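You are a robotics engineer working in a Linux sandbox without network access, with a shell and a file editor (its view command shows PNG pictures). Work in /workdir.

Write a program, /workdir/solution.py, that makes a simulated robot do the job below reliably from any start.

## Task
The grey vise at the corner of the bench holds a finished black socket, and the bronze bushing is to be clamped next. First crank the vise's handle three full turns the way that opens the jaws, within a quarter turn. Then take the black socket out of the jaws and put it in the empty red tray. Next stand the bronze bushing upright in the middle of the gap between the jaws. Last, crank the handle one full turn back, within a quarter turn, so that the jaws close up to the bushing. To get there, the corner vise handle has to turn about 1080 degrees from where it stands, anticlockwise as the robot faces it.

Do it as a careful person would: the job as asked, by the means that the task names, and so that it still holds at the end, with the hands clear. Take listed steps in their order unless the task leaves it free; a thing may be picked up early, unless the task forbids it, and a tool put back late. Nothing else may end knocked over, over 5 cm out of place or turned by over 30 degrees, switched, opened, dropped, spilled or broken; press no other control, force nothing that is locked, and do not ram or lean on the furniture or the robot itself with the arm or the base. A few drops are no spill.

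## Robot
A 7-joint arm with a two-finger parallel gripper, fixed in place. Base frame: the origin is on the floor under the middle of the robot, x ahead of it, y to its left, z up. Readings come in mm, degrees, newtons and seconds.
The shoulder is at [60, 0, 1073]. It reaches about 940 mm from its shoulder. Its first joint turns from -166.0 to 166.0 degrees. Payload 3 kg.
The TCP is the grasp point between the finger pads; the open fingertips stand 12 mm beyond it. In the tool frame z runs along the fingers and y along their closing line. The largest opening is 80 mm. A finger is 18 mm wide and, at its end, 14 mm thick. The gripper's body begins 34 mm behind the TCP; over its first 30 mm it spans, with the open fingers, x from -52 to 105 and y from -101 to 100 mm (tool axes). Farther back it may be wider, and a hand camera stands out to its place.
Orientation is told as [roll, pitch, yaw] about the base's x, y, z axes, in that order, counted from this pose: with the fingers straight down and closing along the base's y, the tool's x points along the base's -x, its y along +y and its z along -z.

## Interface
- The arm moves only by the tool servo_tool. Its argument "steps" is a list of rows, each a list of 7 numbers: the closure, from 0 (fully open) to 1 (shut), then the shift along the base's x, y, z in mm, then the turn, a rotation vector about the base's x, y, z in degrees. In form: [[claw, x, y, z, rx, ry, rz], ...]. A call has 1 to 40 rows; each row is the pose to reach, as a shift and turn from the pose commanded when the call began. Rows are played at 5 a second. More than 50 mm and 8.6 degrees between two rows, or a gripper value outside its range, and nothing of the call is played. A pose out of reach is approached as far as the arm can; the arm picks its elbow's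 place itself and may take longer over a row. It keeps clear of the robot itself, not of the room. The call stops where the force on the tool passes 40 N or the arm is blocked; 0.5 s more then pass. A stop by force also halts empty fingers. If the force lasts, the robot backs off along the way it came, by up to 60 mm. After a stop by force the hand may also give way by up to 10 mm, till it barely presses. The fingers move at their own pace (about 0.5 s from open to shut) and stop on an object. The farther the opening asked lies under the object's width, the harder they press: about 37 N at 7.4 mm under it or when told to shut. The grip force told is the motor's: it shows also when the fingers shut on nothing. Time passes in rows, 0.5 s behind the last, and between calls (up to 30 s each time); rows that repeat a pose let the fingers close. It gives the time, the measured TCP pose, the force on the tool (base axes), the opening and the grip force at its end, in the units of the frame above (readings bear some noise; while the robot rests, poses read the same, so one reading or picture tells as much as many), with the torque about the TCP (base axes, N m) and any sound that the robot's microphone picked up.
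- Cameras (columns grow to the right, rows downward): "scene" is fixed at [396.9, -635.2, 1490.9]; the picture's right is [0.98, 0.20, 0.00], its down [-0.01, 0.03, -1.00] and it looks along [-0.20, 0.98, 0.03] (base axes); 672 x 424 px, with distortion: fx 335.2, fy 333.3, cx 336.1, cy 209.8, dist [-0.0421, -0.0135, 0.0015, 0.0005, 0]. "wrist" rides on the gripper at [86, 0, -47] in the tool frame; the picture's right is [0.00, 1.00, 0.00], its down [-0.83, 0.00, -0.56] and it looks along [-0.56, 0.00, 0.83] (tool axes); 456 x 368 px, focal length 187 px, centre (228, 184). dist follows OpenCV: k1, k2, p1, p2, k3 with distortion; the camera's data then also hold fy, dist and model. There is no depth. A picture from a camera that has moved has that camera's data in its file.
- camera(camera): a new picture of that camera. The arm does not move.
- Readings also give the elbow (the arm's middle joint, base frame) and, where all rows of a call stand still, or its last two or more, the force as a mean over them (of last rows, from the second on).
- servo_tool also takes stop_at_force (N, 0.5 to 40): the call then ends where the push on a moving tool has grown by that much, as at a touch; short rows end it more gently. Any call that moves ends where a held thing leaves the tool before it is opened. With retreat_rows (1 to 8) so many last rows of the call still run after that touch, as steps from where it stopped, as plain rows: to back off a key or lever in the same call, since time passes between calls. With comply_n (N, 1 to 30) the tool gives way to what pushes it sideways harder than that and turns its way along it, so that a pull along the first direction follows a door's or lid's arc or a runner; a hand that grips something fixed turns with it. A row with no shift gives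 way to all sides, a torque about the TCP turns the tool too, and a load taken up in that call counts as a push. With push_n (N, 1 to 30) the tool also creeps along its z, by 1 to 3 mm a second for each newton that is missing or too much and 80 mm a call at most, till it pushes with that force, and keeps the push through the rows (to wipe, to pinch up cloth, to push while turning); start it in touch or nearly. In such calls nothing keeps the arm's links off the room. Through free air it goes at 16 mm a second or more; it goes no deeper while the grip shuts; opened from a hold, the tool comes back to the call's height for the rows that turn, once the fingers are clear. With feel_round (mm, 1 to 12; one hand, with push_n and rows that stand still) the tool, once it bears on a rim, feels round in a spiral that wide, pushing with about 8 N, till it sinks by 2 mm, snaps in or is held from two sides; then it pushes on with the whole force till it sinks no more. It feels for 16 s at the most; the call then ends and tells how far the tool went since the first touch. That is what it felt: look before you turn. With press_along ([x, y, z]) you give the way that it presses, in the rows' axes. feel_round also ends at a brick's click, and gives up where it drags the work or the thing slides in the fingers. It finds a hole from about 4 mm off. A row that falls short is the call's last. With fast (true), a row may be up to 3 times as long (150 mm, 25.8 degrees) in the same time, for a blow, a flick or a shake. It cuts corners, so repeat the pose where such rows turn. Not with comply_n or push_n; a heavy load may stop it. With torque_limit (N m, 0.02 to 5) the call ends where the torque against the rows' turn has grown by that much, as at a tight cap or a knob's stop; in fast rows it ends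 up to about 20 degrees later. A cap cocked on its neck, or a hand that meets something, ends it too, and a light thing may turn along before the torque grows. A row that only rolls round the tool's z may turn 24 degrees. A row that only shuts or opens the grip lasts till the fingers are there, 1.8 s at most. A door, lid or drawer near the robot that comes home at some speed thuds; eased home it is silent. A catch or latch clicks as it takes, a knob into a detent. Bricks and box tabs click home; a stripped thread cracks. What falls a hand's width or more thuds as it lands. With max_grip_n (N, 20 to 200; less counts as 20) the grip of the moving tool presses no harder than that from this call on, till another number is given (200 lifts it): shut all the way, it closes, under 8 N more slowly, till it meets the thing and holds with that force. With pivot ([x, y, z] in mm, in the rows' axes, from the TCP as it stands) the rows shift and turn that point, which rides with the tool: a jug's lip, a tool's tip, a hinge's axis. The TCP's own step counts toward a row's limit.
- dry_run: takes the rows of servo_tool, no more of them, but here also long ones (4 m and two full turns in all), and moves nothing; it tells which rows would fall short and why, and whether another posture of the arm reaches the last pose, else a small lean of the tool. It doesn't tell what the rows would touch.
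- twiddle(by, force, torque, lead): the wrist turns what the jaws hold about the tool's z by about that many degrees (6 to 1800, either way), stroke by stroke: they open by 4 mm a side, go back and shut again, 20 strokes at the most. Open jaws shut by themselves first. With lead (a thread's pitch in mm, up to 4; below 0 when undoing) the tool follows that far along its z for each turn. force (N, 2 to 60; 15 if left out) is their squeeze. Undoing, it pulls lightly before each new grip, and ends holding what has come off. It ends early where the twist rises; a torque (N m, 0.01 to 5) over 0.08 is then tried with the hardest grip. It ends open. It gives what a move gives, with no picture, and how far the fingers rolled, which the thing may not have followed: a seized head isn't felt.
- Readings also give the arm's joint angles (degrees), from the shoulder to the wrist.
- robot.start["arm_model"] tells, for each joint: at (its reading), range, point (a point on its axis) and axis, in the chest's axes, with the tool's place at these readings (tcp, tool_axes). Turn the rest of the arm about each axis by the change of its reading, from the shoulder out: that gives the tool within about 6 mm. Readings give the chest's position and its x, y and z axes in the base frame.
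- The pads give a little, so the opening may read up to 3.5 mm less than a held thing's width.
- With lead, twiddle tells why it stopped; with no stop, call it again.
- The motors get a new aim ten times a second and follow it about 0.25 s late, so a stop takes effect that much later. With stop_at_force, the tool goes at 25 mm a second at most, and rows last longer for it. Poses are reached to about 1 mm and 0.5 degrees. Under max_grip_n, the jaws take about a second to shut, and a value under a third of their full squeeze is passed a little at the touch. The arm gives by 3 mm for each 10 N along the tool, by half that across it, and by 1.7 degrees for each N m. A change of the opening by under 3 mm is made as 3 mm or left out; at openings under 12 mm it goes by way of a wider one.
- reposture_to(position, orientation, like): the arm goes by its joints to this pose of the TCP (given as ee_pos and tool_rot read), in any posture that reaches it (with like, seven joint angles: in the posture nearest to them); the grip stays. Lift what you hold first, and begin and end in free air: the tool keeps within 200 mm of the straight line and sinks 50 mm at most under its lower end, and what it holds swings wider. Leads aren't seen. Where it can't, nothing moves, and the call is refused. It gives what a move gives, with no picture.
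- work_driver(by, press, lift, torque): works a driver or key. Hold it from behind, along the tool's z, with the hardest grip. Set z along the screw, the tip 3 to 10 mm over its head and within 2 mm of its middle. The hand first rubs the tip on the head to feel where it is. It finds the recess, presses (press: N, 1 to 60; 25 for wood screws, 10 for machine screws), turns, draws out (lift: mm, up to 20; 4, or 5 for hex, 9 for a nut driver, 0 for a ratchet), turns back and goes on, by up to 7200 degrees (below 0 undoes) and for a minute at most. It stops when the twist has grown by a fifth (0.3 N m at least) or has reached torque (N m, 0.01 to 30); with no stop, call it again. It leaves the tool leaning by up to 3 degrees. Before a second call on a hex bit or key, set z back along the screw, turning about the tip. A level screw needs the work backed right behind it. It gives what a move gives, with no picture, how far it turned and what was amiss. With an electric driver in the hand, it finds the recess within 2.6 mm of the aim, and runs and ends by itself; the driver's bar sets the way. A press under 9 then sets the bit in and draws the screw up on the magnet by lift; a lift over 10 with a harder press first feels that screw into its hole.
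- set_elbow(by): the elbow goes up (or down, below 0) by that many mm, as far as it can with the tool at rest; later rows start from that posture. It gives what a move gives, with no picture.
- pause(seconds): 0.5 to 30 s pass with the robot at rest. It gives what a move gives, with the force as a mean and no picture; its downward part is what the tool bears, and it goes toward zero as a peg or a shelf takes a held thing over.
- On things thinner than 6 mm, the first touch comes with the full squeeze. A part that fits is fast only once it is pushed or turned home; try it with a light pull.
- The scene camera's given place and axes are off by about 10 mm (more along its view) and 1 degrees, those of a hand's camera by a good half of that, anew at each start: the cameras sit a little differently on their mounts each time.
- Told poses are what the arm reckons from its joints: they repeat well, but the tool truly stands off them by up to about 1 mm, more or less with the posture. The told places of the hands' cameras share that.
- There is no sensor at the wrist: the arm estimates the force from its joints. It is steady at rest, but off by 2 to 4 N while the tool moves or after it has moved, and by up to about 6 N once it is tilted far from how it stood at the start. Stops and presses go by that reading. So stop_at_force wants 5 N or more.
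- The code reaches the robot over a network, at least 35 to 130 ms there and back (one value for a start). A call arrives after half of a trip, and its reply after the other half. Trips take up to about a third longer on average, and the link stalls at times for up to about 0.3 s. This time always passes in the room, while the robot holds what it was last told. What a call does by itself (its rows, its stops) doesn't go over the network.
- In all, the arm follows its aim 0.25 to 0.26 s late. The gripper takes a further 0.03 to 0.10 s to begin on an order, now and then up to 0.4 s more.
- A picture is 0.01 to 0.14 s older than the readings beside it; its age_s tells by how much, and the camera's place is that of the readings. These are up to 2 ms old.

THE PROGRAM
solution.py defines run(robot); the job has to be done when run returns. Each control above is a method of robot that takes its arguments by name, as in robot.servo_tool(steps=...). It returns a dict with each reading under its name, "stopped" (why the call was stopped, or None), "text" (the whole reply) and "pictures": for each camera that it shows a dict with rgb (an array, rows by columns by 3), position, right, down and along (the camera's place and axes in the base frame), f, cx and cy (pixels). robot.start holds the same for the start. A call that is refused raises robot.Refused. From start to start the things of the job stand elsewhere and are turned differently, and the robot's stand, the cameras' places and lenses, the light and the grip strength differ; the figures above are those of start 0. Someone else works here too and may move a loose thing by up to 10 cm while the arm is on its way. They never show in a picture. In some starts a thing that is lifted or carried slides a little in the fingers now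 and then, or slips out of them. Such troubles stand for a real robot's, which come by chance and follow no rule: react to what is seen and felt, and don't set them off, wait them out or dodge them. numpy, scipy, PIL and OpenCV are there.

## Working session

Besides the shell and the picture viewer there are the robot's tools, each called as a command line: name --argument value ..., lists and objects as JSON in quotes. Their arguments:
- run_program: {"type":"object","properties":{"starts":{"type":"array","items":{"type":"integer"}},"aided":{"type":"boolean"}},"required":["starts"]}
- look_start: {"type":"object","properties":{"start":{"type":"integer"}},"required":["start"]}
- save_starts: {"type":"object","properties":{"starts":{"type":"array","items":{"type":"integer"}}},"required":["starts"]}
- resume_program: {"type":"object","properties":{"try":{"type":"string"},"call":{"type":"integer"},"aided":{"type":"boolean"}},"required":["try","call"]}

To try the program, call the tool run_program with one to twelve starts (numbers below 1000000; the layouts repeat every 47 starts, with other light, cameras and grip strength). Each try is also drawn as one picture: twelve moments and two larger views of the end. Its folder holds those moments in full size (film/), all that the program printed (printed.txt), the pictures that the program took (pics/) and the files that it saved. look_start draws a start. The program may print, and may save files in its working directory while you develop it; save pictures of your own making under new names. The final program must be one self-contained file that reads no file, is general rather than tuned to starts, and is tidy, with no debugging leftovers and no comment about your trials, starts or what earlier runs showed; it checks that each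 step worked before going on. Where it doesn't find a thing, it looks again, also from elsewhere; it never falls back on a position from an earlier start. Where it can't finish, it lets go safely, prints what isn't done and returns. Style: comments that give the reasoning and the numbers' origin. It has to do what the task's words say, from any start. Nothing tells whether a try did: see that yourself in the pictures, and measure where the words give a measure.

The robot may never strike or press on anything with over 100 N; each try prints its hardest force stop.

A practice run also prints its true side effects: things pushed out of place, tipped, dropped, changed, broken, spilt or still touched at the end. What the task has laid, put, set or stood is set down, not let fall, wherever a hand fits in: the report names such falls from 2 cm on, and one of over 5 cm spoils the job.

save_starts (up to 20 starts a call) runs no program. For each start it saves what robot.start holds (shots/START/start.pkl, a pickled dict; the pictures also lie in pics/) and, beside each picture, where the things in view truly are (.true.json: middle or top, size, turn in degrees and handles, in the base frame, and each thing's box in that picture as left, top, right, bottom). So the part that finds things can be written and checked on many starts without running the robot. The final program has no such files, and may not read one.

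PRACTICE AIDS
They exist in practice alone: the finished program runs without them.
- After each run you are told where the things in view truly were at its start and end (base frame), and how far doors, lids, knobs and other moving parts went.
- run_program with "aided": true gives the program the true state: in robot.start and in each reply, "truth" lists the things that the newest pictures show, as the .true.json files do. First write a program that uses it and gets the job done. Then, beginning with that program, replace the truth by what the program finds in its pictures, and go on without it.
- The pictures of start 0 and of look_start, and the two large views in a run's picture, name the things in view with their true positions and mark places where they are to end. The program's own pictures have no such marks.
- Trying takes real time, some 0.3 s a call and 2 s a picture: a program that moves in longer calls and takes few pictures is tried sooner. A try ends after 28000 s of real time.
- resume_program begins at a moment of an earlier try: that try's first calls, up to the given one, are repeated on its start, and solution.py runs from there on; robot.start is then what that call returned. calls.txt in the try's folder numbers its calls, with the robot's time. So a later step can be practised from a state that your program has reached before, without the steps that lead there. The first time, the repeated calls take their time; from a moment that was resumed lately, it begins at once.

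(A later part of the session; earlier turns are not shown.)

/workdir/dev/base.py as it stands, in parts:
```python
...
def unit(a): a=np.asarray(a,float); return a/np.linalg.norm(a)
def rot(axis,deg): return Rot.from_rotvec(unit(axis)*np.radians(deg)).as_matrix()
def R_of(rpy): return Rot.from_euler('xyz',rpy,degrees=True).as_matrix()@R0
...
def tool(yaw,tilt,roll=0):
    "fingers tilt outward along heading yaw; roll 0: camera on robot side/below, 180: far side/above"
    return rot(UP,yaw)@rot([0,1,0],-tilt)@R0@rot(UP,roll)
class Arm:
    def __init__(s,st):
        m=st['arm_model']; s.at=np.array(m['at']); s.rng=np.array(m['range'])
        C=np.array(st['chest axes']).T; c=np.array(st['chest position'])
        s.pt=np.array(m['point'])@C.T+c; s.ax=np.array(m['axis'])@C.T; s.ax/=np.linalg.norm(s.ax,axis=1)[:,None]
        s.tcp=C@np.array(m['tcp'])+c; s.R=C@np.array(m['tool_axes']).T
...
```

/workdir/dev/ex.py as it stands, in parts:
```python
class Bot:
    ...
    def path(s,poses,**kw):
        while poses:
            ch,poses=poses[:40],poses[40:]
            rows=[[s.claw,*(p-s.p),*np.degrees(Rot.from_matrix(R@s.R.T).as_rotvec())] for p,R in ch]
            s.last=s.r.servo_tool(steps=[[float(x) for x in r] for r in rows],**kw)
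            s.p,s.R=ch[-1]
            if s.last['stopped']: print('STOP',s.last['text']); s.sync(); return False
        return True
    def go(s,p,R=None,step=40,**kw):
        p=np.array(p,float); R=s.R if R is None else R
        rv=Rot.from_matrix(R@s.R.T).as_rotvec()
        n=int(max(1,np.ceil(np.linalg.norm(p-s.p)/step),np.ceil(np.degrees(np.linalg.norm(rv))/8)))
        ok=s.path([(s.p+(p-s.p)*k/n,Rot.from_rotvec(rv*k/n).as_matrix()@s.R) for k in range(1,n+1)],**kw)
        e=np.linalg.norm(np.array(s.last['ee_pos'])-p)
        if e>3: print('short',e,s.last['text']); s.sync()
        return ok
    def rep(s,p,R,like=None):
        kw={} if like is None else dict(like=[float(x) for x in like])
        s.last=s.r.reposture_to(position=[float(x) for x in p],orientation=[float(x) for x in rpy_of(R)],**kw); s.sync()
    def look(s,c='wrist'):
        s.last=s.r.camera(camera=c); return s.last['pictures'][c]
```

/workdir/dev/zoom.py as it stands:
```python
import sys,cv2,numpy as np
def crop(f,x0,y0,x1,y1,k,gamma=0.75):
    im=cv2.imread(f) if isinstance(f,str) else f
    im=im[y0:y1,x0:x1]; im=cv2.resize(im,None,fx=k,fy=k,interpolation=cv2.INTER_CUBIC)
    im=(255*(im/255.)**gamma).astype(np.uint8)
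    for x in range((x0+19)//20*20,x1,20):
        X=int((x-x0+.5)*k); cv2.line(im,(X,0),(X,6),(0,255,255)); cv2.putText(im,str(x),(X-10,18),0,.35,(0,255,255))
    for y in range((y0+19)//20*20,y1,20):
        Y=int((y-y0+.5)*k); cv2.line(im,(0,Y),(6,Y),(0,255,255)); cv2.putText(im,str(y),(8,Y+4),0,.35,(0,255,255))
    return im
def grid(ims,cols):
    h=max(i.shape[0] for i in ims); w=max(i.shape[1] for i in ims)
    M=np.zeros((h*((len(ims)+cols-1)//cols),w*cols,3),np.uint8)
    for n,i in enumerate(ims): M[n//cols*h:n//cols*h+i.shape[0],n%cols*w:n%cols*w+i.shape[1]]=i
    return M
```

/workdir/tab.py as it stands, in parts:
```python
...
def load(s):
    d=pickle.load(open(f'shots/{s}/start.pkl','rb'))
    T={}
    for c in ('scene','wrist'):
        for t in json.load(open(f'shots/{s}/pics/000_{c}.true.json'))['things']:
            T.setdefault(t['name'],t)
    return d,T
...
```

```bash
cd /workdir/dev; python3 - <<'E'
import re
s=open('ex.py').read()
s=s.replace("s.last=s.r.camera(camera=c); return s.last['pictures'][c]","return s.r.camera(camera=c)['pictures'][c]")
s+='''
    def show(s,tag=''):
        l=s.last; print(tag,'p',l['ee_pos'],'F',l['force'],'T',l['wrist_torque'],'w',l['grip_width'],l['grip_force'],'q',l['joint angles'],l['stopped'])
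    def grip(s,c,**kw):
        s.claw=c; s.path([(s.p,s.R)]*2,**kw)
def frame(robot):
    T={t['name']:t for t in robot.start['truth']}
    h=T['corner vise handle']; P=np.array(h['pivot']); u=-unit(h['axis']); v=np.cross(UP,u); yaw=np.degrees(np.arctan2(u[1],u[0]))
    return P,u,v,yaw,(lambda a,b_,z:P+a*u+b_*v+(z-978)*UP)
'''
open('ex.py','w').write(s)
E
cat > e2.py <<'E'
def run(robot):
    b=Bot(robot); P,u,v,yaw,W=frame(robot)
    c=robot.start['pictures']['scene']; C=c['position']; r,d,a=c['right'],c['down'],c['along']
    p=C+330*a+70*d
    for x in (-a,r,a,-r):
        x=unit(x); z=unit(d-(d@x)*x); R=np.array([x,np.cross(z,x),z]).T
        try:
            b.rep(p,R); b.show(); b.look('scene')
        except robot.Refused as e: print(e)
    b.rep(W(-150,0,1200),tool(yaw,0)); b.show()
    for th in (90,):
        try:
            b.rep(W(-130,0,910),tool(yaw,th)); b.show(); b.look()
        except robot.Refused as e: print(e)
    b.claw=0.4
    b.go(W(-48,0,910),step=20,stop_at_force=10); b.show('at'); b.look()
    b.grip(1,max_grip_n=25); b.show('grip'); print(b.last['text']); b.look()
    R=b.R
    for a_ in (5,10,20,30,10,-10,-30,0):
        b.go(b.p,R@rot(UP,a_)); b.path([(b.p,b.R)]*2); b.show(a_)
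    b.look('scene')
    b.grip(0.4); b.go(W(-130,0,910)); b.look()
E
cat base.py ex.py e2.py > ../solution.py
```

```text
(no output)
```

run_program --starts '[1]' --aided true

```text
start 1: the program ran to its end; ended at 32 s after 31 calls; force stops 0; side effects: none; picture: runs/006_start1/film.png
truly, at the start (base frame, mm): corner vise handle middle [624.0, -312.0, 962.0], turned to 2790.0 degrees (shut 0.0, open 5760.0); impact socket middle [711.0, -400.0, 1035.0], turned -45.0 degrees; scrap tray top [580.0, -693.0, 904.0], turned 45.0 degrees; bronze bushing middle [645.0, -539.0, 935.0], turned -44.0 degrees; corner vise jaws top [713.0, -401.0, 1000.0], turned -45.0 degrees; corner vise jaw middle [694.0, -382.0, 999.0], slid to 46.5 (shut 0.0, open 96.0)
truly, at the end (base frame, mm): corner vise handle middle [624.0, -312.0, 962.0], turned to 2787.1 degrees (shut 0.0, open 5760.0); impact socket middle [711.0, -400.0, 1035.0], turned -45.0 degrees; scrap tray top [580.0, -693.0, 904.0], turned 45.0 degrees; bronze bushing middle [645.0, -539.0, 935.0], turned -44.0 degrees; corner vise jaws top [713.0, -401.0, 1000.0], turned -45.0 degrees; corner vise jaw middle [694.0, -382.0, 999.0], slid to 46.5 (shut 0.0, open 96.0)
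truly, parts that move: corner vise handle turns from 0 (shut) to 5760 (open) degrees: 2790 at the start, 2787 to 2791.2 on the way, 2787.1 at the end; corner vise jaw slides from 0 (shut) to 96 (open) mm: 46.5 at the start, 46.5 to 46.5 on the way, 46.5 at the end
it found no way there; nothing moved
it found no way there; nothing moved
it found no way there; nothing moved
it found no way there; nothing moved
 p [525.7, -213.3, 1200.0] F [-0.4, 1.7, -0.1] T [-0.08, 0.05, 0.08] w 79.9 0.2 q [-43.7, -9.5, 17.6, 109.9, 2.8, 79.3, 18.2] None
solution.py:88: UserWarning: Gimbal lock detected. Setting third angle to zero since it is not possible to uniquely determine all angles.
  b.rep(W(-130,0,910),tool(yaw,th)); b.show(); b.look()
 p [539.6, -227.9, 909.4] F [-1.0, 0.6, -0.3] T [-0.11, 0.14, 0.18] w 79.9 0.0 q [15.8, 19.6, -28.8, 149.2, -145.6, 73.9, -179.9] None
at p [598.3, -286.7, 910.9] F [-1.2, 0.5, -1.5] T [-0.03, 0.1, 0.42] w 48.1 0.0 q [10.8, 27.7, -30.6, 135.2, -149.8, 65.9, -178.1] None
grip p [598.2, -286.7, 910.8] F [-1.6, 0.5, -1.5] T [-0.04, 0.07, 0.33] w 17.5 26.8 q [10.8, 27.7, -30.6, 135.2, -149.8, 65.8, -178.1] None
t: 12.8
ee_pos: [598.2, -286.7, 910.8]
tool_rot: [-158.1, -89.9, 113.2]
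force: [-1.6, 0.5, -1.5]
mean force: [-1.38, 0.49, -1.47]
wrist_torque: [-0.04, 0.07, 0.33]
grip_width: 17.5
grip_force: 26.8
joint angles: [10.8, 27.7, -30.6, 135.2, -149.8, 65.8, -178.1]
elbow: [274.0, -1.9, 1320.0]
joints allow a turn about the tool's z of: [310.0, -100.0]
chest position: [0.2, 0.0, 1073.0]
chest axes: [[1.0, 0.0, 0.0], [0.0, 1.0, 0.0], [0.0, 0.0, 1.0]]
5 p [599.6, -285.3, 911.0] F [2.3, 3.5, -1.8] T [-0.32, 0.26, 0.1] w 17.5 26.9 q [10.1, 27.5, -29.8, 135.1, -149.7, 65.9, -174.0] None
10 p [599.9, -284.9, 910.7] F [3.0, 2.7, -1.8] T [-0.34, 0.12, -0.03] w 17.8 27.2 q [9.3, 27.3, -29.0, 135.1, -149.8, 65.9, -169.2] None
20 p [600.0, -285.0, 910.0] F [2.8, 4.4, -1.1] T [-0.11, 0.16, -0.23] w 17.8 26.6 q [7.8, 27.0, -27.5, 135.1, -149.9, 66.4, -159.6] None
30 p [599.5, -285.5, 910.4] F [2.4, 3.5, -1.2] T [-0.06, 0.15, -0.11] w 17.6 27.7 q [6.3, 26.6, -26.1, 135.3, -150.2, 66.9, -150.3] None
10 p [597.1, -287.7, 909.2] F [-4.5, -1.4, -1.9] T [0.1, -0.25, 0.31] w 17.8 27.2 q [9.7, 27.6, -29.6, 135.3, -150.0, 66.1, -168.1] None
-10 p [596.6, -288.2, 909.4] F [-5.5, -1.3, -2.1] T [0.15, -0.1, -0.01] w 17.8 27.5 q [13.4, 28.7, -33.2, 135.2, -149.4, 65.1, -186.3] None
-30 p [597.5, -287.1, 910.3] F [-3.1, -1.5, -0.8] T [0.13, 0.22, 0.21] w 17.5 26.9 q [22.4, 32.2, -41.6, 134.6, -147.6, 62.3, -202.8] None
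0 p [600.1, -284.6, 909.5] F [1.8, 3.4, -0.5] T [0.06, 0.2, 0.1] w 17.6 27.5 q [20.3, 31.3, -39.3, 134.4, -147.6, 62.7, -174.3] None
```

```bash
cd /workdir; ls runs/006_start1/pics/*.png runs/006_start1/film; python3 - <<'E'
import sys,glob; sys.path.insert(0,'dev')
from zoom import *
w=sorted(glob.glob('runs/006_start1/pics/*wrist.png')); s=sorted(glob.glob('runs/006_start1/pics/*scene.png'))
cv2.imwrite('pics/z.png',grid([cv2.imread(w[1]),cv2.imread(w[2]),crop(s[-1],0,200,228,384,2,1)],3))
print(cv2.imread(sorted(glob.glob('runs/006_start1/film/*'))[0]).shape, cv2.imread('runs/006_start1/film.png').shape)
E
```

```text
runs/006_start1/pics/000_scene.png
runs/006_start1/pics/000_wrist.png
runs/006_start1/pics/008_wrist.png
runs/006_start1/pics/010_wrist.png
runs/006_start1/pics/013_wrist.png
runs/006_start1/pics/033_scene.png
runs/006_start1/pics/036_wrist.png

runs/006_start1/film:
00_0s.png
01_8s.png
02_8s.png
03_13s.png
04_18s.png
05_18s.png
06_24s.png
07_24s.png
08_29s.png
09_29s.png
10_29s.png
11_32s.png
(400, 640, 3) (1000, 1280, 3)
```

View /workdir/pics/z.png

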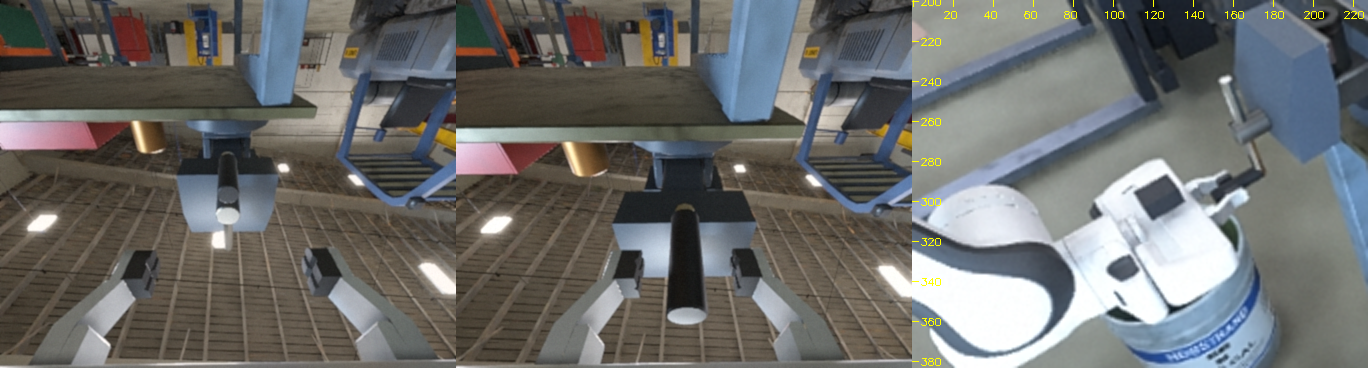

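View /workdir/runs/006_start1/film.png

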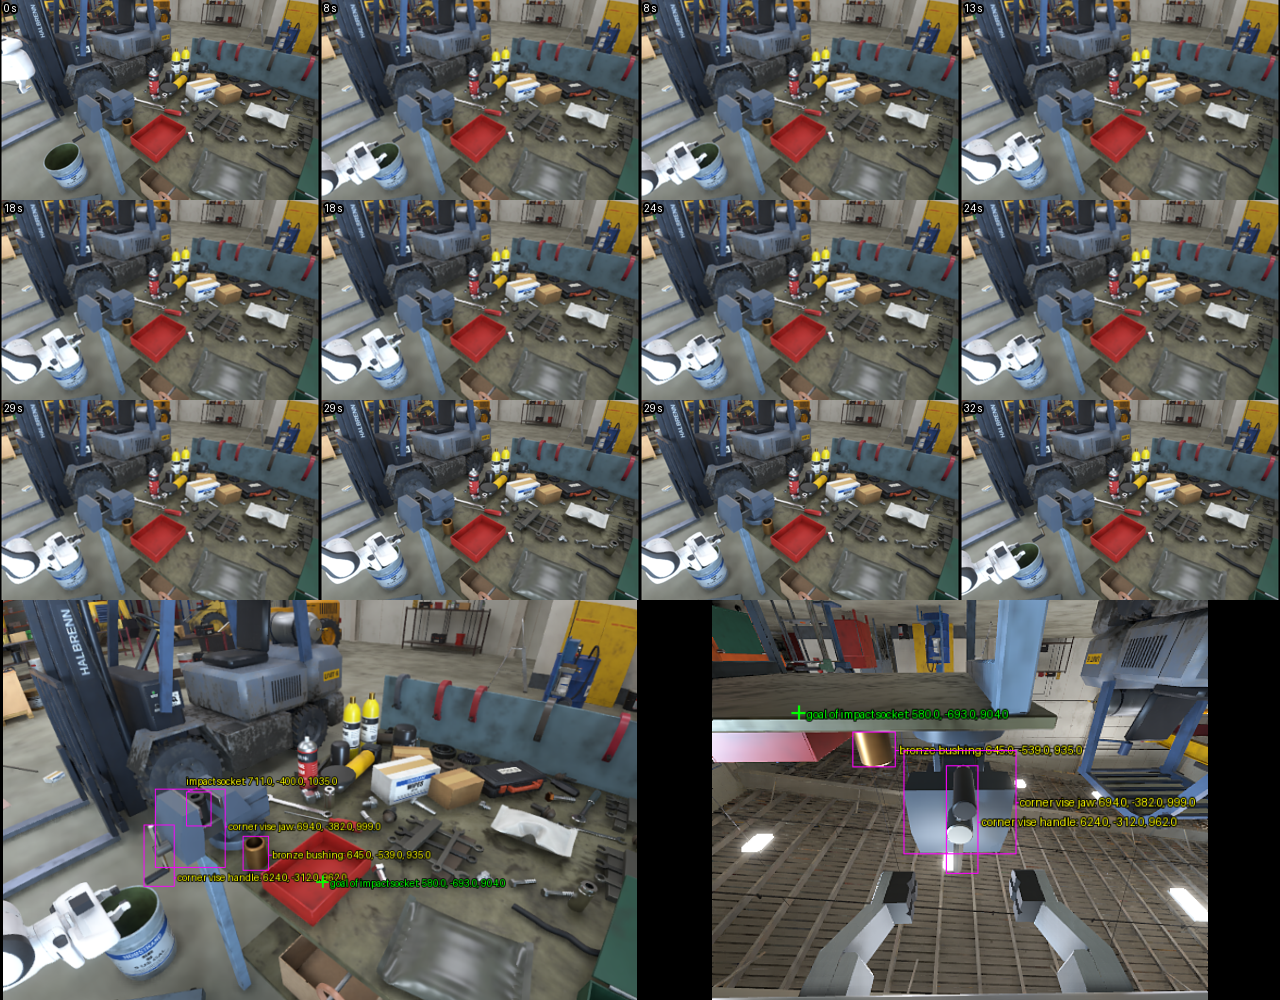

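```bash
cd /workdir/dev; cat > e3.py <<'E'
def run(robot):
    import warnings; warnings.simplefilter('ignore')
    b=Bot(robot); P,u,v,yaw,W=frame(robot)
    c=robot.start['pictures']['scene']; C=c['position']; r,d,a=c['right'],c['down'],c['along']
    print(r,d,a)
    p=C+330*a+80*d
    log=[]
    for roll in (0,90,-90,-180):
        x=-a; z=unit(d-(d@x)*x); R=np.array([x,np.cross(z,x),z]).T@rot(UP,roll)
        if roll==-90: b.go(p,R@rot(UP,90))
        b.go(p,R); b.show(); pic=b.look('scene'); log.append((pic,b.last['ee_pos'],b.last['tool_rot']))
    pickle.dump(log,open('hand.pkl','wb'))
    b.go(W(-250,0,1200),tool(yaw,30,180)); b.show()
    b.rep(W(-160,0,980),tool(yaw,90,180),like=[10,20,-28,149,-145,74,0]); b.show(); b.look()
    def pose(phi,roll,out): return P+rot(-u,phi)@(-68*UP)+(-47-out)*u, tool(yaw,90,roll)
    b.claw=0.45
    b.go(*pose(0,180,50)); b.go(*pose(0,180,0),step=20); b.show('in')
    for k in range(6):
        b.grip(1-21/80); 
        b.path([pose(180*k+f,180-f,(180*k+f)/60) for f in np.linspace(0,180,23)[1:12]]); b.show('mid')
        b.path([pose(180*k+f,180-f,(180*k+f)/60) for f in np.linspace(0,180,23)[12:]]); b.show('end')
        b.grip(1,max_grip_n=20); b.show('pinch')
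        b.grip(0.5)
        b.path([pose(180*k+180,f,(k+1)*3) for f in np.linspace(0,180,10)[1:]]); b.show('back')
    b.go(*pose(0,180,70)); b.claw=0; b.go(W(-180,0,980)); b.look()
    b.go(W(-220,0,1150)); b.show()
    b.rep(W(-200,0,1200),tool(yaw,35,180),like=[-54,0,26,123,-24,24,-144]); b.show()
    b.go(W(60,0,1130)); b.look()
    b.go(W(80,0,1200)); b.look()
E
cat base.py ex.py e3.py > ../solution.py
```

```text
(no output)
```

run_program --starts '[1]' --aided true

```text
start 1: the program ran to its end; ended at 103 s after 59 calls; force stops 0; side effects: none; picture: runs/007_start1/film.png
truly, at the start (base frame, mm): corner vise handle middle [624.0, -312.0, 962.0], turned to 2790.0 degrees (shut 0.0, open 5760.0); impact socket middle [711.0, -400.0, 1035.0], turned -45.0 degrees; scrap tray top [580.0, -693.0, 904.0], turned 45.0 degrees; bronze bushing middle [645.0, -539.0, 935.0], turned -44.0 degrees; corner vise jaws top [713.0, -401.0, 1000.0], turned -45.0 degrees; corner vise jaw middle [694.0, -382.0, 999.0], slid to 46.5 (shut 0.0, open 96.0)
truly, at the end (base frame, mm): corner vise handle middle [611.0, -299.0, 962.0], turned to 3869.2 degrees (shut 0.0, open 5760.0); impact socket middle [698.0, -387.0, 1035.0], turned -45.0 degrees; scrap tray top [580.0, -693.0, 904.0], turned 45.0 degrees; bronze bushing middle [645.0, -539.0, 935.0], turned -44.0 degrees; corner vise jaws top [713.0, -401.0, 1000.0], turned -45.0 degrees; corner vise jaw middle [681.0, -369.0, 999.0], slid to 64.5 (shut 0.0, open 96.0); scrap tray middle [580.0, -693.0, 925.0], turned 45.0 degrees; combination wrench middle [888.0, -642.0, 904.0], turned -119.0 degrees
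truly, parts that move: corner vise handle turns from 0 (shut) to 5760 (open) degrees: 2790 at the start, 2790 to 3869.2 on the way, 3869.2 at the end; corner vise jaw slides from 0 (shut) to 96 (open) mm: 46.5 at the start, 46.5 to 64.5 on the way, 64.5 at the end
152.5, 69.3, -3.9] None
mid p [545.3, -330.1, 977.9] F [-0.5, 0.1, -4.4] T [0.06, -0.02, -0.06] w 21.1 0.8 q [3.1, 11.8, -32.4, 142.9, -161.7, 62.4, -92.4] None
end p [592.6, -280.9, 1046.2] F [-3.2, -0.9, -1.1] T [-0.01, 0.01, 0.2] w 20.9 0.8 q [11.4, 3.7, -33.8, 139.2, -151.9, 55.1, -195.2] None
pinch p [592.6, -280.8, 1046.4] F [-1.4, 1.1, 1.5] T [0.03, -0.05, 0.05] w 17.5 16.0 q [11.3, 3.7, -33.8, 139.2, -152.1, 55.1, -194.7] None
back p [593.0, -280.5, 1046.3] F [-0.1, 1.6, -1.0] T [0.14, 0.0, 0.06] w 40.3 0.2 q [4.6, 3.4, -26.9, 139.1, -151.6, 54.8, -15.3] None
mid p [640.1, -231.5, 977.7] F [-0.3, 0.2, -0.1] T [0.07, 0.07, 0.17] w 21.4 0.0 q [13.3, 18.2, -27.1, 133.5, -142.6, 60.9, -101.2] None
end p [591.1, -278.3, 910.0] F [1.0, 2.6, -1.4] T [0.09, 0.03, 0.16] w 21.8 0.8 q [23.7, 31.3, -41.8, 136.5, -147.1, 63.6, -173.1] None
pinch p [591.1, -278.2, 909.8] F [-0.6, 1.6, -0.8] T [0.11, 0.06, 0.16] w 17.5 16.4 q [23.7, 31.3, -41.7, 136.4, -146.8, 63.6, -173.1] None
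back p [590.4, -278.1, 910.3] F [0.0, 0.8, -1.1] T [0.0, -0.03, -0.16] w 40.5 0.0 q [-5.0, 23.3, -14.7, 137.8, -151.7, 69.7, -3.6] None
mid p [541.2, -325.8, 978.2] F [-1.3, 0.5, -3.3] T [-0.12, -0.04, 0.04] w 21.8 0.5 q [4.4, 11.1, -33.4, 144.0, -161.2, 62.8, -92.8] None
end p [588.5, -276.8, 1046.7] F [-2.3, -1.3, -2.5] T [-0.19, -0.1, 0.08] w 21.8 0.6 q [11.8, 2.7, -33.9, 140.4, -152.0, 55.8, -195.3] None
pinch p [588.7, -276.7, 1046.8] F [-2.5, 0.5, 0.7] T [-0.39, -0.02, 0.1] w 17.5 16.2 q [11.8, 2.8, -33.9, 140.3, -151.9, 55.9, -195.1] None
back p [588.6, -276.2, 1046.1] F [-1.6, 0.5, -0.8] T [-0.06, -0.03, 0.36] w 40.3 0.0 q [6.1, 2.5, -28.0, 140.2, -151.1, 55.3, -15.8] None
mid p [636.0, -227.1, 978.0] F [-0.4, 0.3, 1.2] T [0.12, 0.19, 0.17] w 21.8 1.1 q [14.3, 17.6, -27.7, 134.5, -142.3, 61.6, -101.1] None
end p [586.5, -274.6, 910.3] F [-0.9, 1.3, -2.6] T [-0.14, 0.16, 0.26] w 21.4 0.0 q [26.7, 31.8, -44.3, 137.4, -146.7, 63.1, -171.8] None
pinch p [586.8, -274.7, 910.2] F [-1.1, 0.8, -1.5] T [0.04, 0.19, 0.17] w 17.5 15.9 q [26.7, 31.8, -44.2, 137.2, -146.3, 62.9, -172.0] None
back p [586.7, -274.2, 910.5] F [-0.7, 0.8, -0.8] T [-0.11, 0.03, 0.05] w 40.3 0.1 q [-2.5, 23.1, -16.7, 138.6, -150.8, 69.9, -2.9] None
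 p [476.7, -164.8, 1150.3] F [-0.8, -0.5, -2.1] T [-0.1, -0.07, 0.2] w 79.9 0.2 q [-1.0, -37.4, -11.6, 162.6, -132.8, 51.3, -42.3] None
 p [490.6, -178.6, 1200.0] F [-0.2, 1.3, -0.7] T [-0.27, 0.24, -0.03] w 79.9 0.2 q [-24.4, -33.6, 4.4, 143.3, -18.6, 39.5, -143.6] None
```

```bash
cd /workdir; head -8 runs/007_start1/printed.txt | cut -c1-200; python3 - <<'E'
import sys,glob,pickle; sys.path.insert(0,'dev')
from zoom import *
from base import *
L=pickle.load(open('runs/007_start1/hand.pkl','rb'))
ims=[]
for pic,p,rpy in L:
    R=R_of(rpy); A=np.array([pic['right'],pic['down'],pic['along']]); p=np.array(p)
    # resample onto the tool plane facing the camera, 0.33 mm per px
    ax=0 if abs(R[:,0]@pic['along'])<.7 else 1
    a,z=np.meshgrid(np.arange(-130,130,.4),np.arange(-200,30,.4))
    X=p+a[...,None]*R[:,ax]+z[...,None]*R[:,2]
    q=(X-pic['position']).reshape(-1,3)@A.T
    uv,_=cv2.projectPoints(q,np.zeros(3),np.zeros(3),np.array([[pic['f'],0,pic['cx']],[0,pic['fy'],pic['cy']],[0,0,1]]),pic['dist'])
    uv=uv.reshape(a.shape+(2,)).astype(np.float32)
    im=cv2.remap(pic['rgb'][...,::-1].copy(),uv[...,0],uv[...,1],cv2.INTER_CUBIC)
    for g in range(-120,130,20):
        X_=int((g+130)/.4); cv2.line(im,(X_,0),(X_,1000),(0,200,0) if g else (0,0,255)); cv2.putText(im,'xy'[ax]+str(g),(X_+2,570),0,.35,(0,255,255))
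    for g in range(-180,30,20):
        Y_=int((g+200)/.4); cv2.line(im,(0,Y_),(1000,Y_),(0,200,0) if g else (0,0,255)); cv2.putText(im,str(g),(2,Y_-2),0,.35,(0,255,255))
    ims.append(im)
w=sorted(glob.glob('runs/007_start1/pics/*wrist.png'))
cv2.imwrite('pics/z.png',grid(ims+[cv2.resize(cv2.imread(f),None,fx=1.4,fy=1.4) for f in w[-2:]],3))
E
```

```text
[-0.0673 -0.9977  0.    ] [-0.5375  0.0363 -0.8425] [ 0.8406 -0.0567 -0.5387]
short 74.91482025607485 t: 3.1
ee_pos: [323.6, -596.9, 1243.3]
tool_rot: [0.0, 27.1, -3.5]
force: [-0.6, 1.2, -0.5]
wrist_torque: [-0.13, 0.11, 0.1]
grip_width: 79.9
grip_force: 0.2
```

View /workdir/pics/z.png

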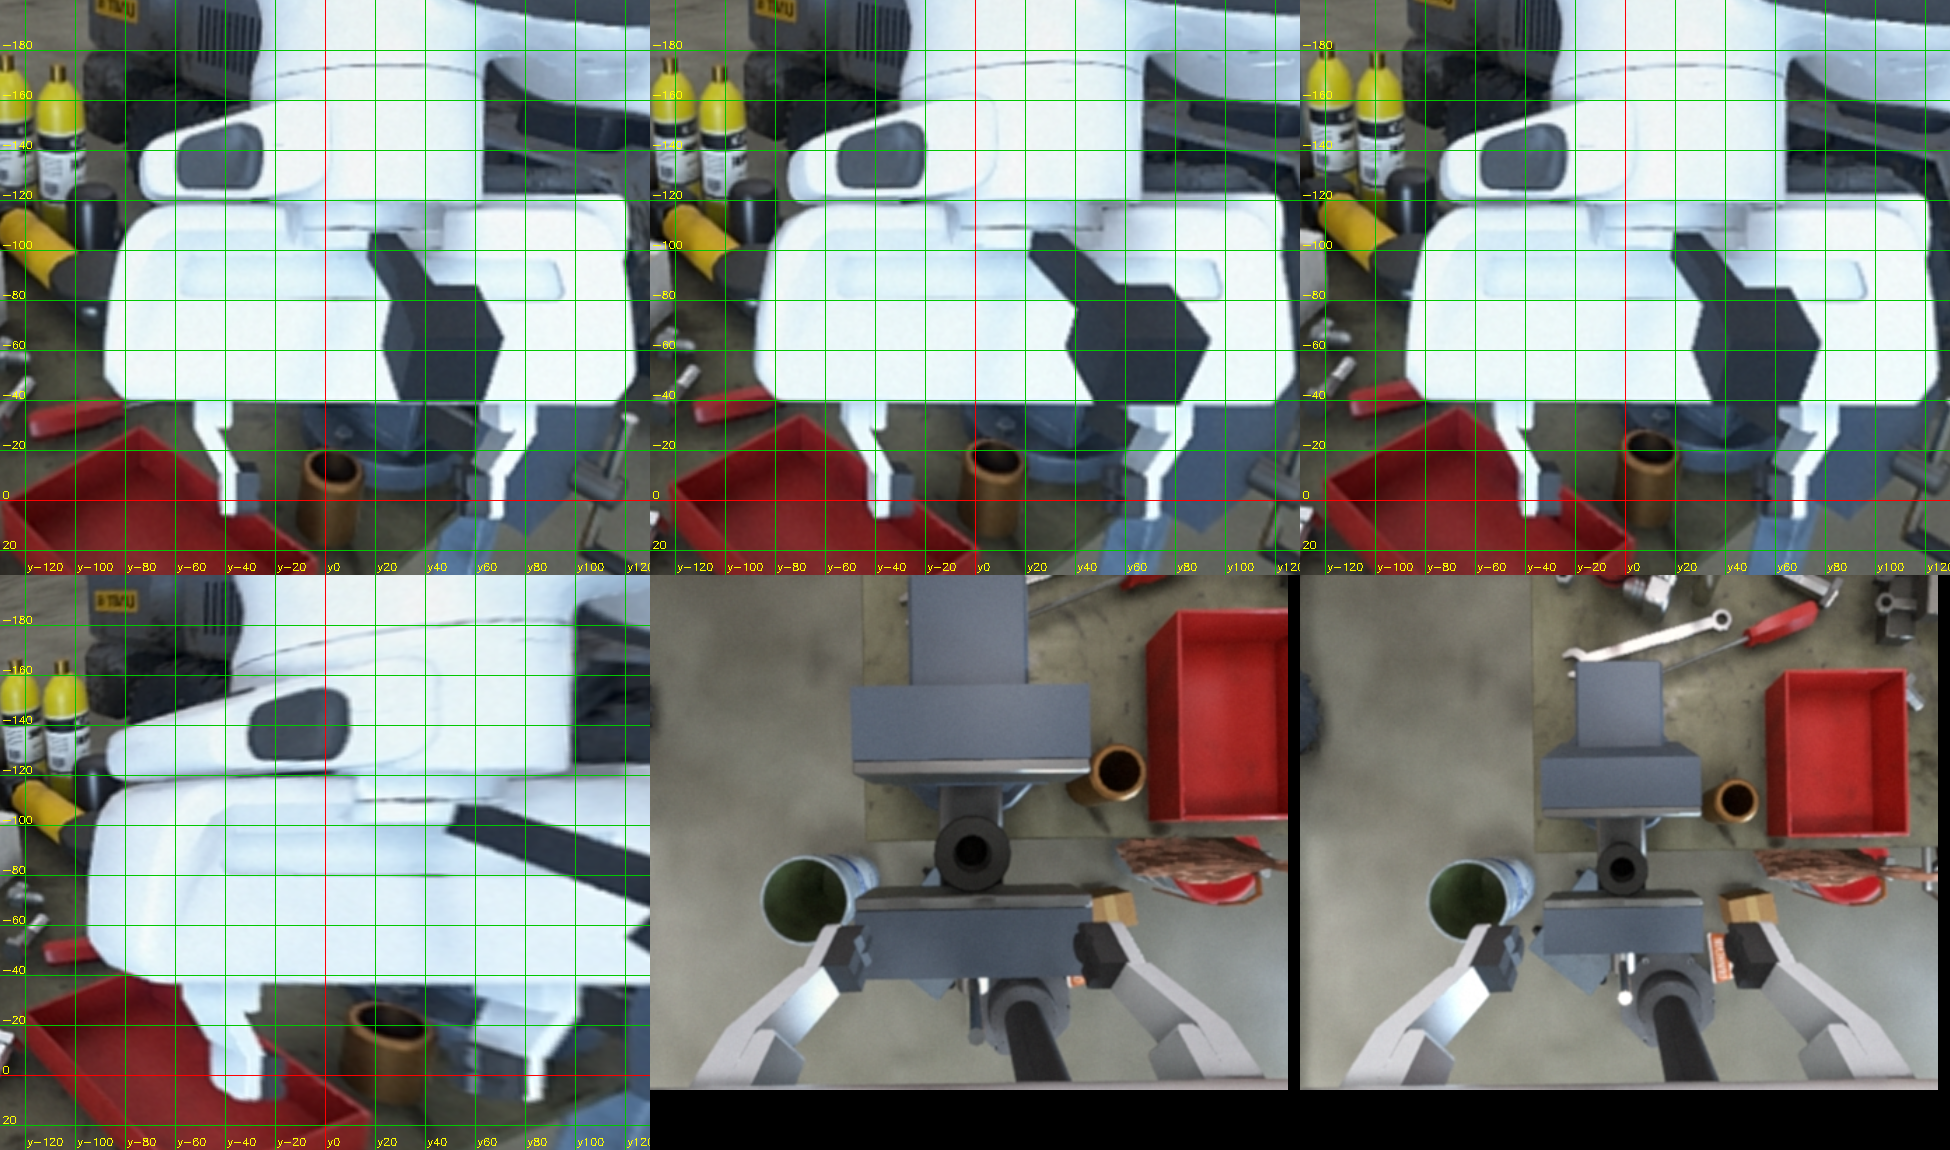

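```bash
cd /workdir; sed -n 9,16p runs/007_start1/printed.txt | cut -c1-400; grep -n -i "short\|keep\|reach" runs/007_start1/printed.txt | cut -c1-300; head -12 runs/007_start1/calls.txt | cut -c1-300
```

```text
joint angles: [-50.3, 44.5, -22.5, 28.5, -10.2, 120.8, -69.3]
elbow: [211.8, -232.0, 1245.1]
out of reach, approached as far as the arm can: row 11 (row 11: the arm is stretched; short by 37.0 mm and 3.0 degrees)
joints allow a turn about the tool's z of: [190.0, -140.0]
chest position: [0.2, 0.0, 1073.0]
chest axes: [[1.0, -0.0001, 0.0], [0.0001, 1.0, 0.0], [0.0, 0.0, 1.0]]
 p [323.6, -596.9, 1243.3] F [-0.6, 1.2, -0.5] T [-0.13, 0.11, 0.1] w 79.9 0.2 q [-50.3, 44.5, -22.5, 28.5, -10.2, 120.8, -69.3] None
short 69.03752960528058 t: 4.3
2:short 74.91482025607485 t: 3.1
11:out of reach, approached as far as the arm can: row 11 (row 11: the arm is stretched; short by 37.0 mm and 3.0 degrees)
16:short 69.03752960528058 t: 4.3
25:out of reach, approached as far as the arm can: row 2 (row 2: the arm is stretched; short by 7.0 mm and 8.0 degrees)
30:short 67.75038962249587 t: 5.2
39:out of reach, approached as far as the arm can: row 1 (row 1: the arm is stretched; short by 34.0 mm and 4.0 degrees)
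43:short 66.01898131598216 t: 6.0
52:out of reach, approached as far as the arm can: row 1 (row 1: the arm is stretched; short by 4.0 mm and 4.0 degrees)
57:short 55.9074368398337 t: 7.6
66:out of reach, approached as far as the arm can: row 5 (row 5: the arm is stretched; short by 4.0 mm and 8.0 degrees)
1 3.1 s servo_tool
2 3.2 s camera
3 4.3 s servo_tool
4 4.4 s camera
5 5.2 s servo_tool
6 6.0 s servo_tool
7 6.0 s camera
8 7.6 s servo_tool
9 7.7 s camera
10 12.8 s servo_tool
11 16.2 s reposture_to
12 16.3 s camera
```

```bash
cd /workdir/dev; cat > e4.py <<'E'
def run(robot):
    import warnings; warnings.simplefilter('ignore')
    b=Bot(robot); log=[]
    b.go([350,300,1300],tool(0,0)); b.go([450,0,1330],tool(0,30))
    for p,R,c in (([430,-330,1430],tool(0,50),0),([430,-330,1430],tool(0,50),0.3)):
        b.claw=c; b.go(p,R); b.grip(c); b.show(); pic=b.look('scene'); log.append((pic,b.last['ee_pos'],b.last['tool_rot']))
    b.go(b.p,tool(0,50,-90)); b.show(); pic=b.look('scene'); log.append((pic,b.last['ee_pos'],b.last['tool_rot']))
    b.go(b.p,tool(0,50,-180)); b.show(); pic=b.look('scene'); log.append((pic,b.last['ee_pos'],b.last['tool_rot']))
    pickle.dump(log,open('hand.pkl','wb'))
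E
cat base.py ex.py e4.py > ../solution.py
```

```text
(no output)
```

run_program --starts '[0]'

```text
start 0: the program ran to its end; ended at 17 s after 12 calls; force stops 0; side effects: none; picture: runs/008_start0/film.png
truly, at the start (base frame, mm): corner vise handle middle [313.0, 623.0, 962.0], turned to 2790.0 degrees (shut 0.0, open 5760.0); impact socket middle [400.0, 711.0, 1035.0], turned 45.0 degrees; scrap tray top [693.0, 580.0, 904.0], turned 135.0 degrees; bronze bushing middle [554.0, 641.0, 935.0], turned 0.0 degrees
truly, at the end (base frame, mm): corner vise handle middle [313.0, 623.0, 962.0], turned to 2790.0 degrees (shut 0.0, open 5760.0); scrap tray top [693.0, 580.0, 904.0], turned 135.0 degrees; bronze bushing middle [554.0, 641.0, 935.0], turned 0.0 degrees
truly, parts that move: corner vise handle turns from 0 (shut) to 5760 (open) degrees: 2790 at the start, 2790 to 2790 on the way, 2790 at the end
 p [429.9, -330.0, 1430.3] F [0.6, 0.3, 2.7] T [0.24, 0.34, -0.28] w 80.1 0.0 q [33.0, -54.9, -46.4, 108.3, -27.0, 62.0, -15.1] None
 p [429.9, -330.0, 1430.3] F [0.5, 0.3, 2.6] T [0.24, 0.35, -0.25] w 56.1 0.1 q [33.0, -54.9, -46.4, 108.3, -27.0, 62.0, -15.1] None
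 p [429.7, -330.1, 1430.1] F [0.8, -0.4, 2.6] T [0.21, 0.29, -0.15] w 56.1 0.0 q [48.6, -68.1, -44.3, 106.1, -46.6, 72.5, -93.9] None
 p [430.3, -329.5, 1429.9] F [0.5, -1.6, 2.5] T [0.22, 0.33, -0.12] w 56.1 0.0 q [60.0, -77.5, -39.4, 104.7, -59.9, 82.6, -177.4] None
```

```bash
cd /workdir; python3 - <<'E'
import sys,glob,pickle; sys.path.insert(0,'dev')
from zoom import *
from base import *
L=pickle.load(open(sorted(glob.glob('runs/*_start0/hand.pkl'))[-1],'rb'))
ims=[]
for pic,p,rpy in L[1:]:
    R=R_of(rpy); A=np.array([pic['right'],pic['down'],pic['along']]); p=np.array(p)
    ax=0 if abs(R[:,0]@pic['along'])<.7 else 1
    a,z=np.meshgrid(np.arange(-130,130,.4),np.arange(-200,30,.4))
    X=p+a[...,None]*R[:,ax]+z[...,None]*R[:,2]
    q=(X-pic['position']).reshape(-1,3)@A.T
    uv,_=cv2.projectPoints(q,np.zeros(3),np.zeros(3),np.array([[pic['f'],0,pic['cx']],[0,pic['fy'],pic['cy']],[0,0,1]]),pic['dist'])
    uv=uv.reshape(a.shape+(2,)).astype(np.float32)
    im=cv2.remap(pic['rgb'][...,::-1].copy(),uv[...,0],uv[...,1],cv2.INTER_CUBIC)
    print(R.T@(pic['position']-p))
    for g in range(-120,130,20):
        X_=int((g+130)/.4); cv2.line(im,(X_,0),(X_,1000),(0,200,0) if g else (0,0,255)); cv2.putText(im,'xy'[ax]+str(g),(X_+2,570),0,.35,(0,255,255))
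    for g in range(-180,30,20):
        Y_=int((g+200)/.4); cv2.line(im,(0,Y_),(1000,Y_),(0,200,0) if g else (0,0,255)); cv2.putText(im,str(g),(2,Y_-2),0,.35,(0,255,255))
    ims.append(im)
cv2.imwrite('pics/z.png',grid(ims,3))
E
```

```text
[ -25.09342369 -305.36541304  -63.48767285]
[305.02972969 -24.05775497 -65.08900392]
[ 24.11576485 305.74967314 -64.99705576]
```

View /workdir/pics/z.png

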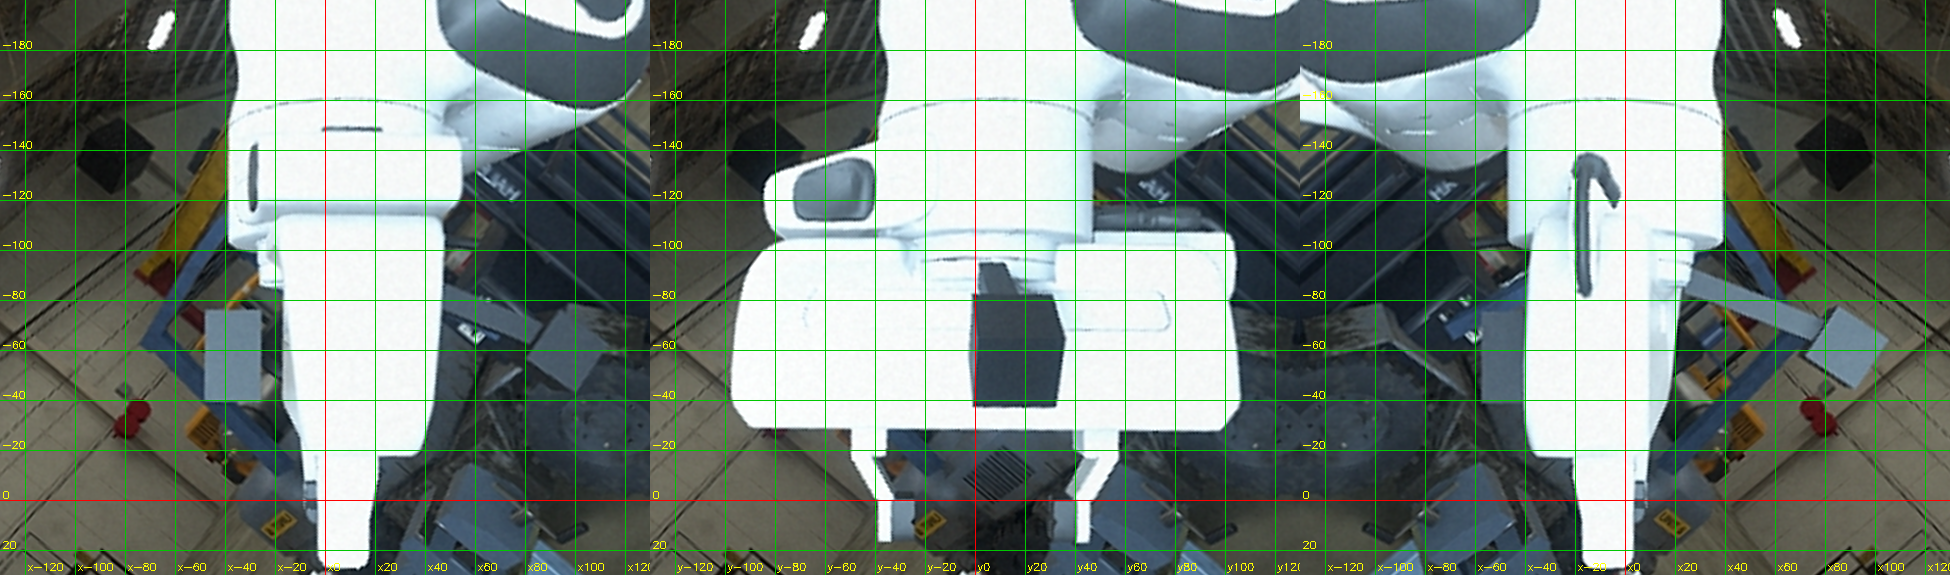

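```bash
cd /workdir/dev; cat > e5.py <<'E'
def run(robot):
    import warnings; warnings.simplefilter('ignore')
    b=Bot(robot); log=[]; CAM=np.array([86,0,-47.]); S=np.array([60,0,0.]); T={}
    def snap(tag):
        r=robot.camera(camera='wrist'); log.append((tag,r['pictures']['wrist'],b.last['ee_pos'],b.last['tool_rot'],b.last['joint angles']))
        for t in r.get('truth',[]): T[t['name']]=t
    def at(az,r=600,z=1250): return S+rot(UP,az)@[r,0,z]
    az0=np.degrees(np.arctan2(b.p[1],b.p[0]-60))
    b.go(at(az0,520,1270)); b.go(b.p,tool(az0,0)); b.go(b.p,tool(az0,0,-90)); b.go(b.p,tool(az0,0,-180)); b.go(at(az0),tool(az0,50,180))
    for az in ((-60,-30,0,30,60,90) if az0<15 else (90,60,30,0,-30,-60)):
        n=int(abs(az-az0)/4)+1
        b.path([(at(a),tool(a,50,180)) for a in np.linspace(az0,az,n+1)[1:]]); az0=az; snap('s%d'%az)
    h=T['corner vise handle']; P=np.array(h['pivot']); u=-unit(h['axis']); v=np.cross(UP,u); yaw=np.degrees(np.arctan2(u[1],u[0]))
    W=lambda a,b_,z:P+a*u+b_*v+(z-978)*UP
    az=np.degrees(np.arctan2(P[1],P[0]-60)); b.path([(at(a),tool(a,50,180)) for a in np.linspace(az0,az,int(abs(az-az0)/4)+2)[1:]])
    def view(tag,c,R): b.go(c-R@CAM,R); snap(tag)
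    view('A',W(100,0,1300),tool(yaw,35,180))
    view('C',W(160,-190,1260),tool(yaw,35,180))
    view('B',W(70,-30,1220),tool(yaw,35,180))
    view('G',W(-30,60,1240),tool(yaw,45,180))
    b.go(W(-60,0,1200),tool(yaw,10,180)); b.go(b.p,tool(yaw,10,-90)); b.go(b.p,tool(yaw,10))
    view('D',W(-90,0,1200),tool(yaw,5))
    view('E',W(-140,-130,1130),tool(yaw+35,10))
    b.go(b.p+[0,0,60])
    view('F',W(-140,130,1150),tool(yaw-35,10))
    pickle.dump((log,T),open('views.pkl','wb'))
E
cat base.py ex.py e5.py > ../solution.py
```

```text
(no output)
```

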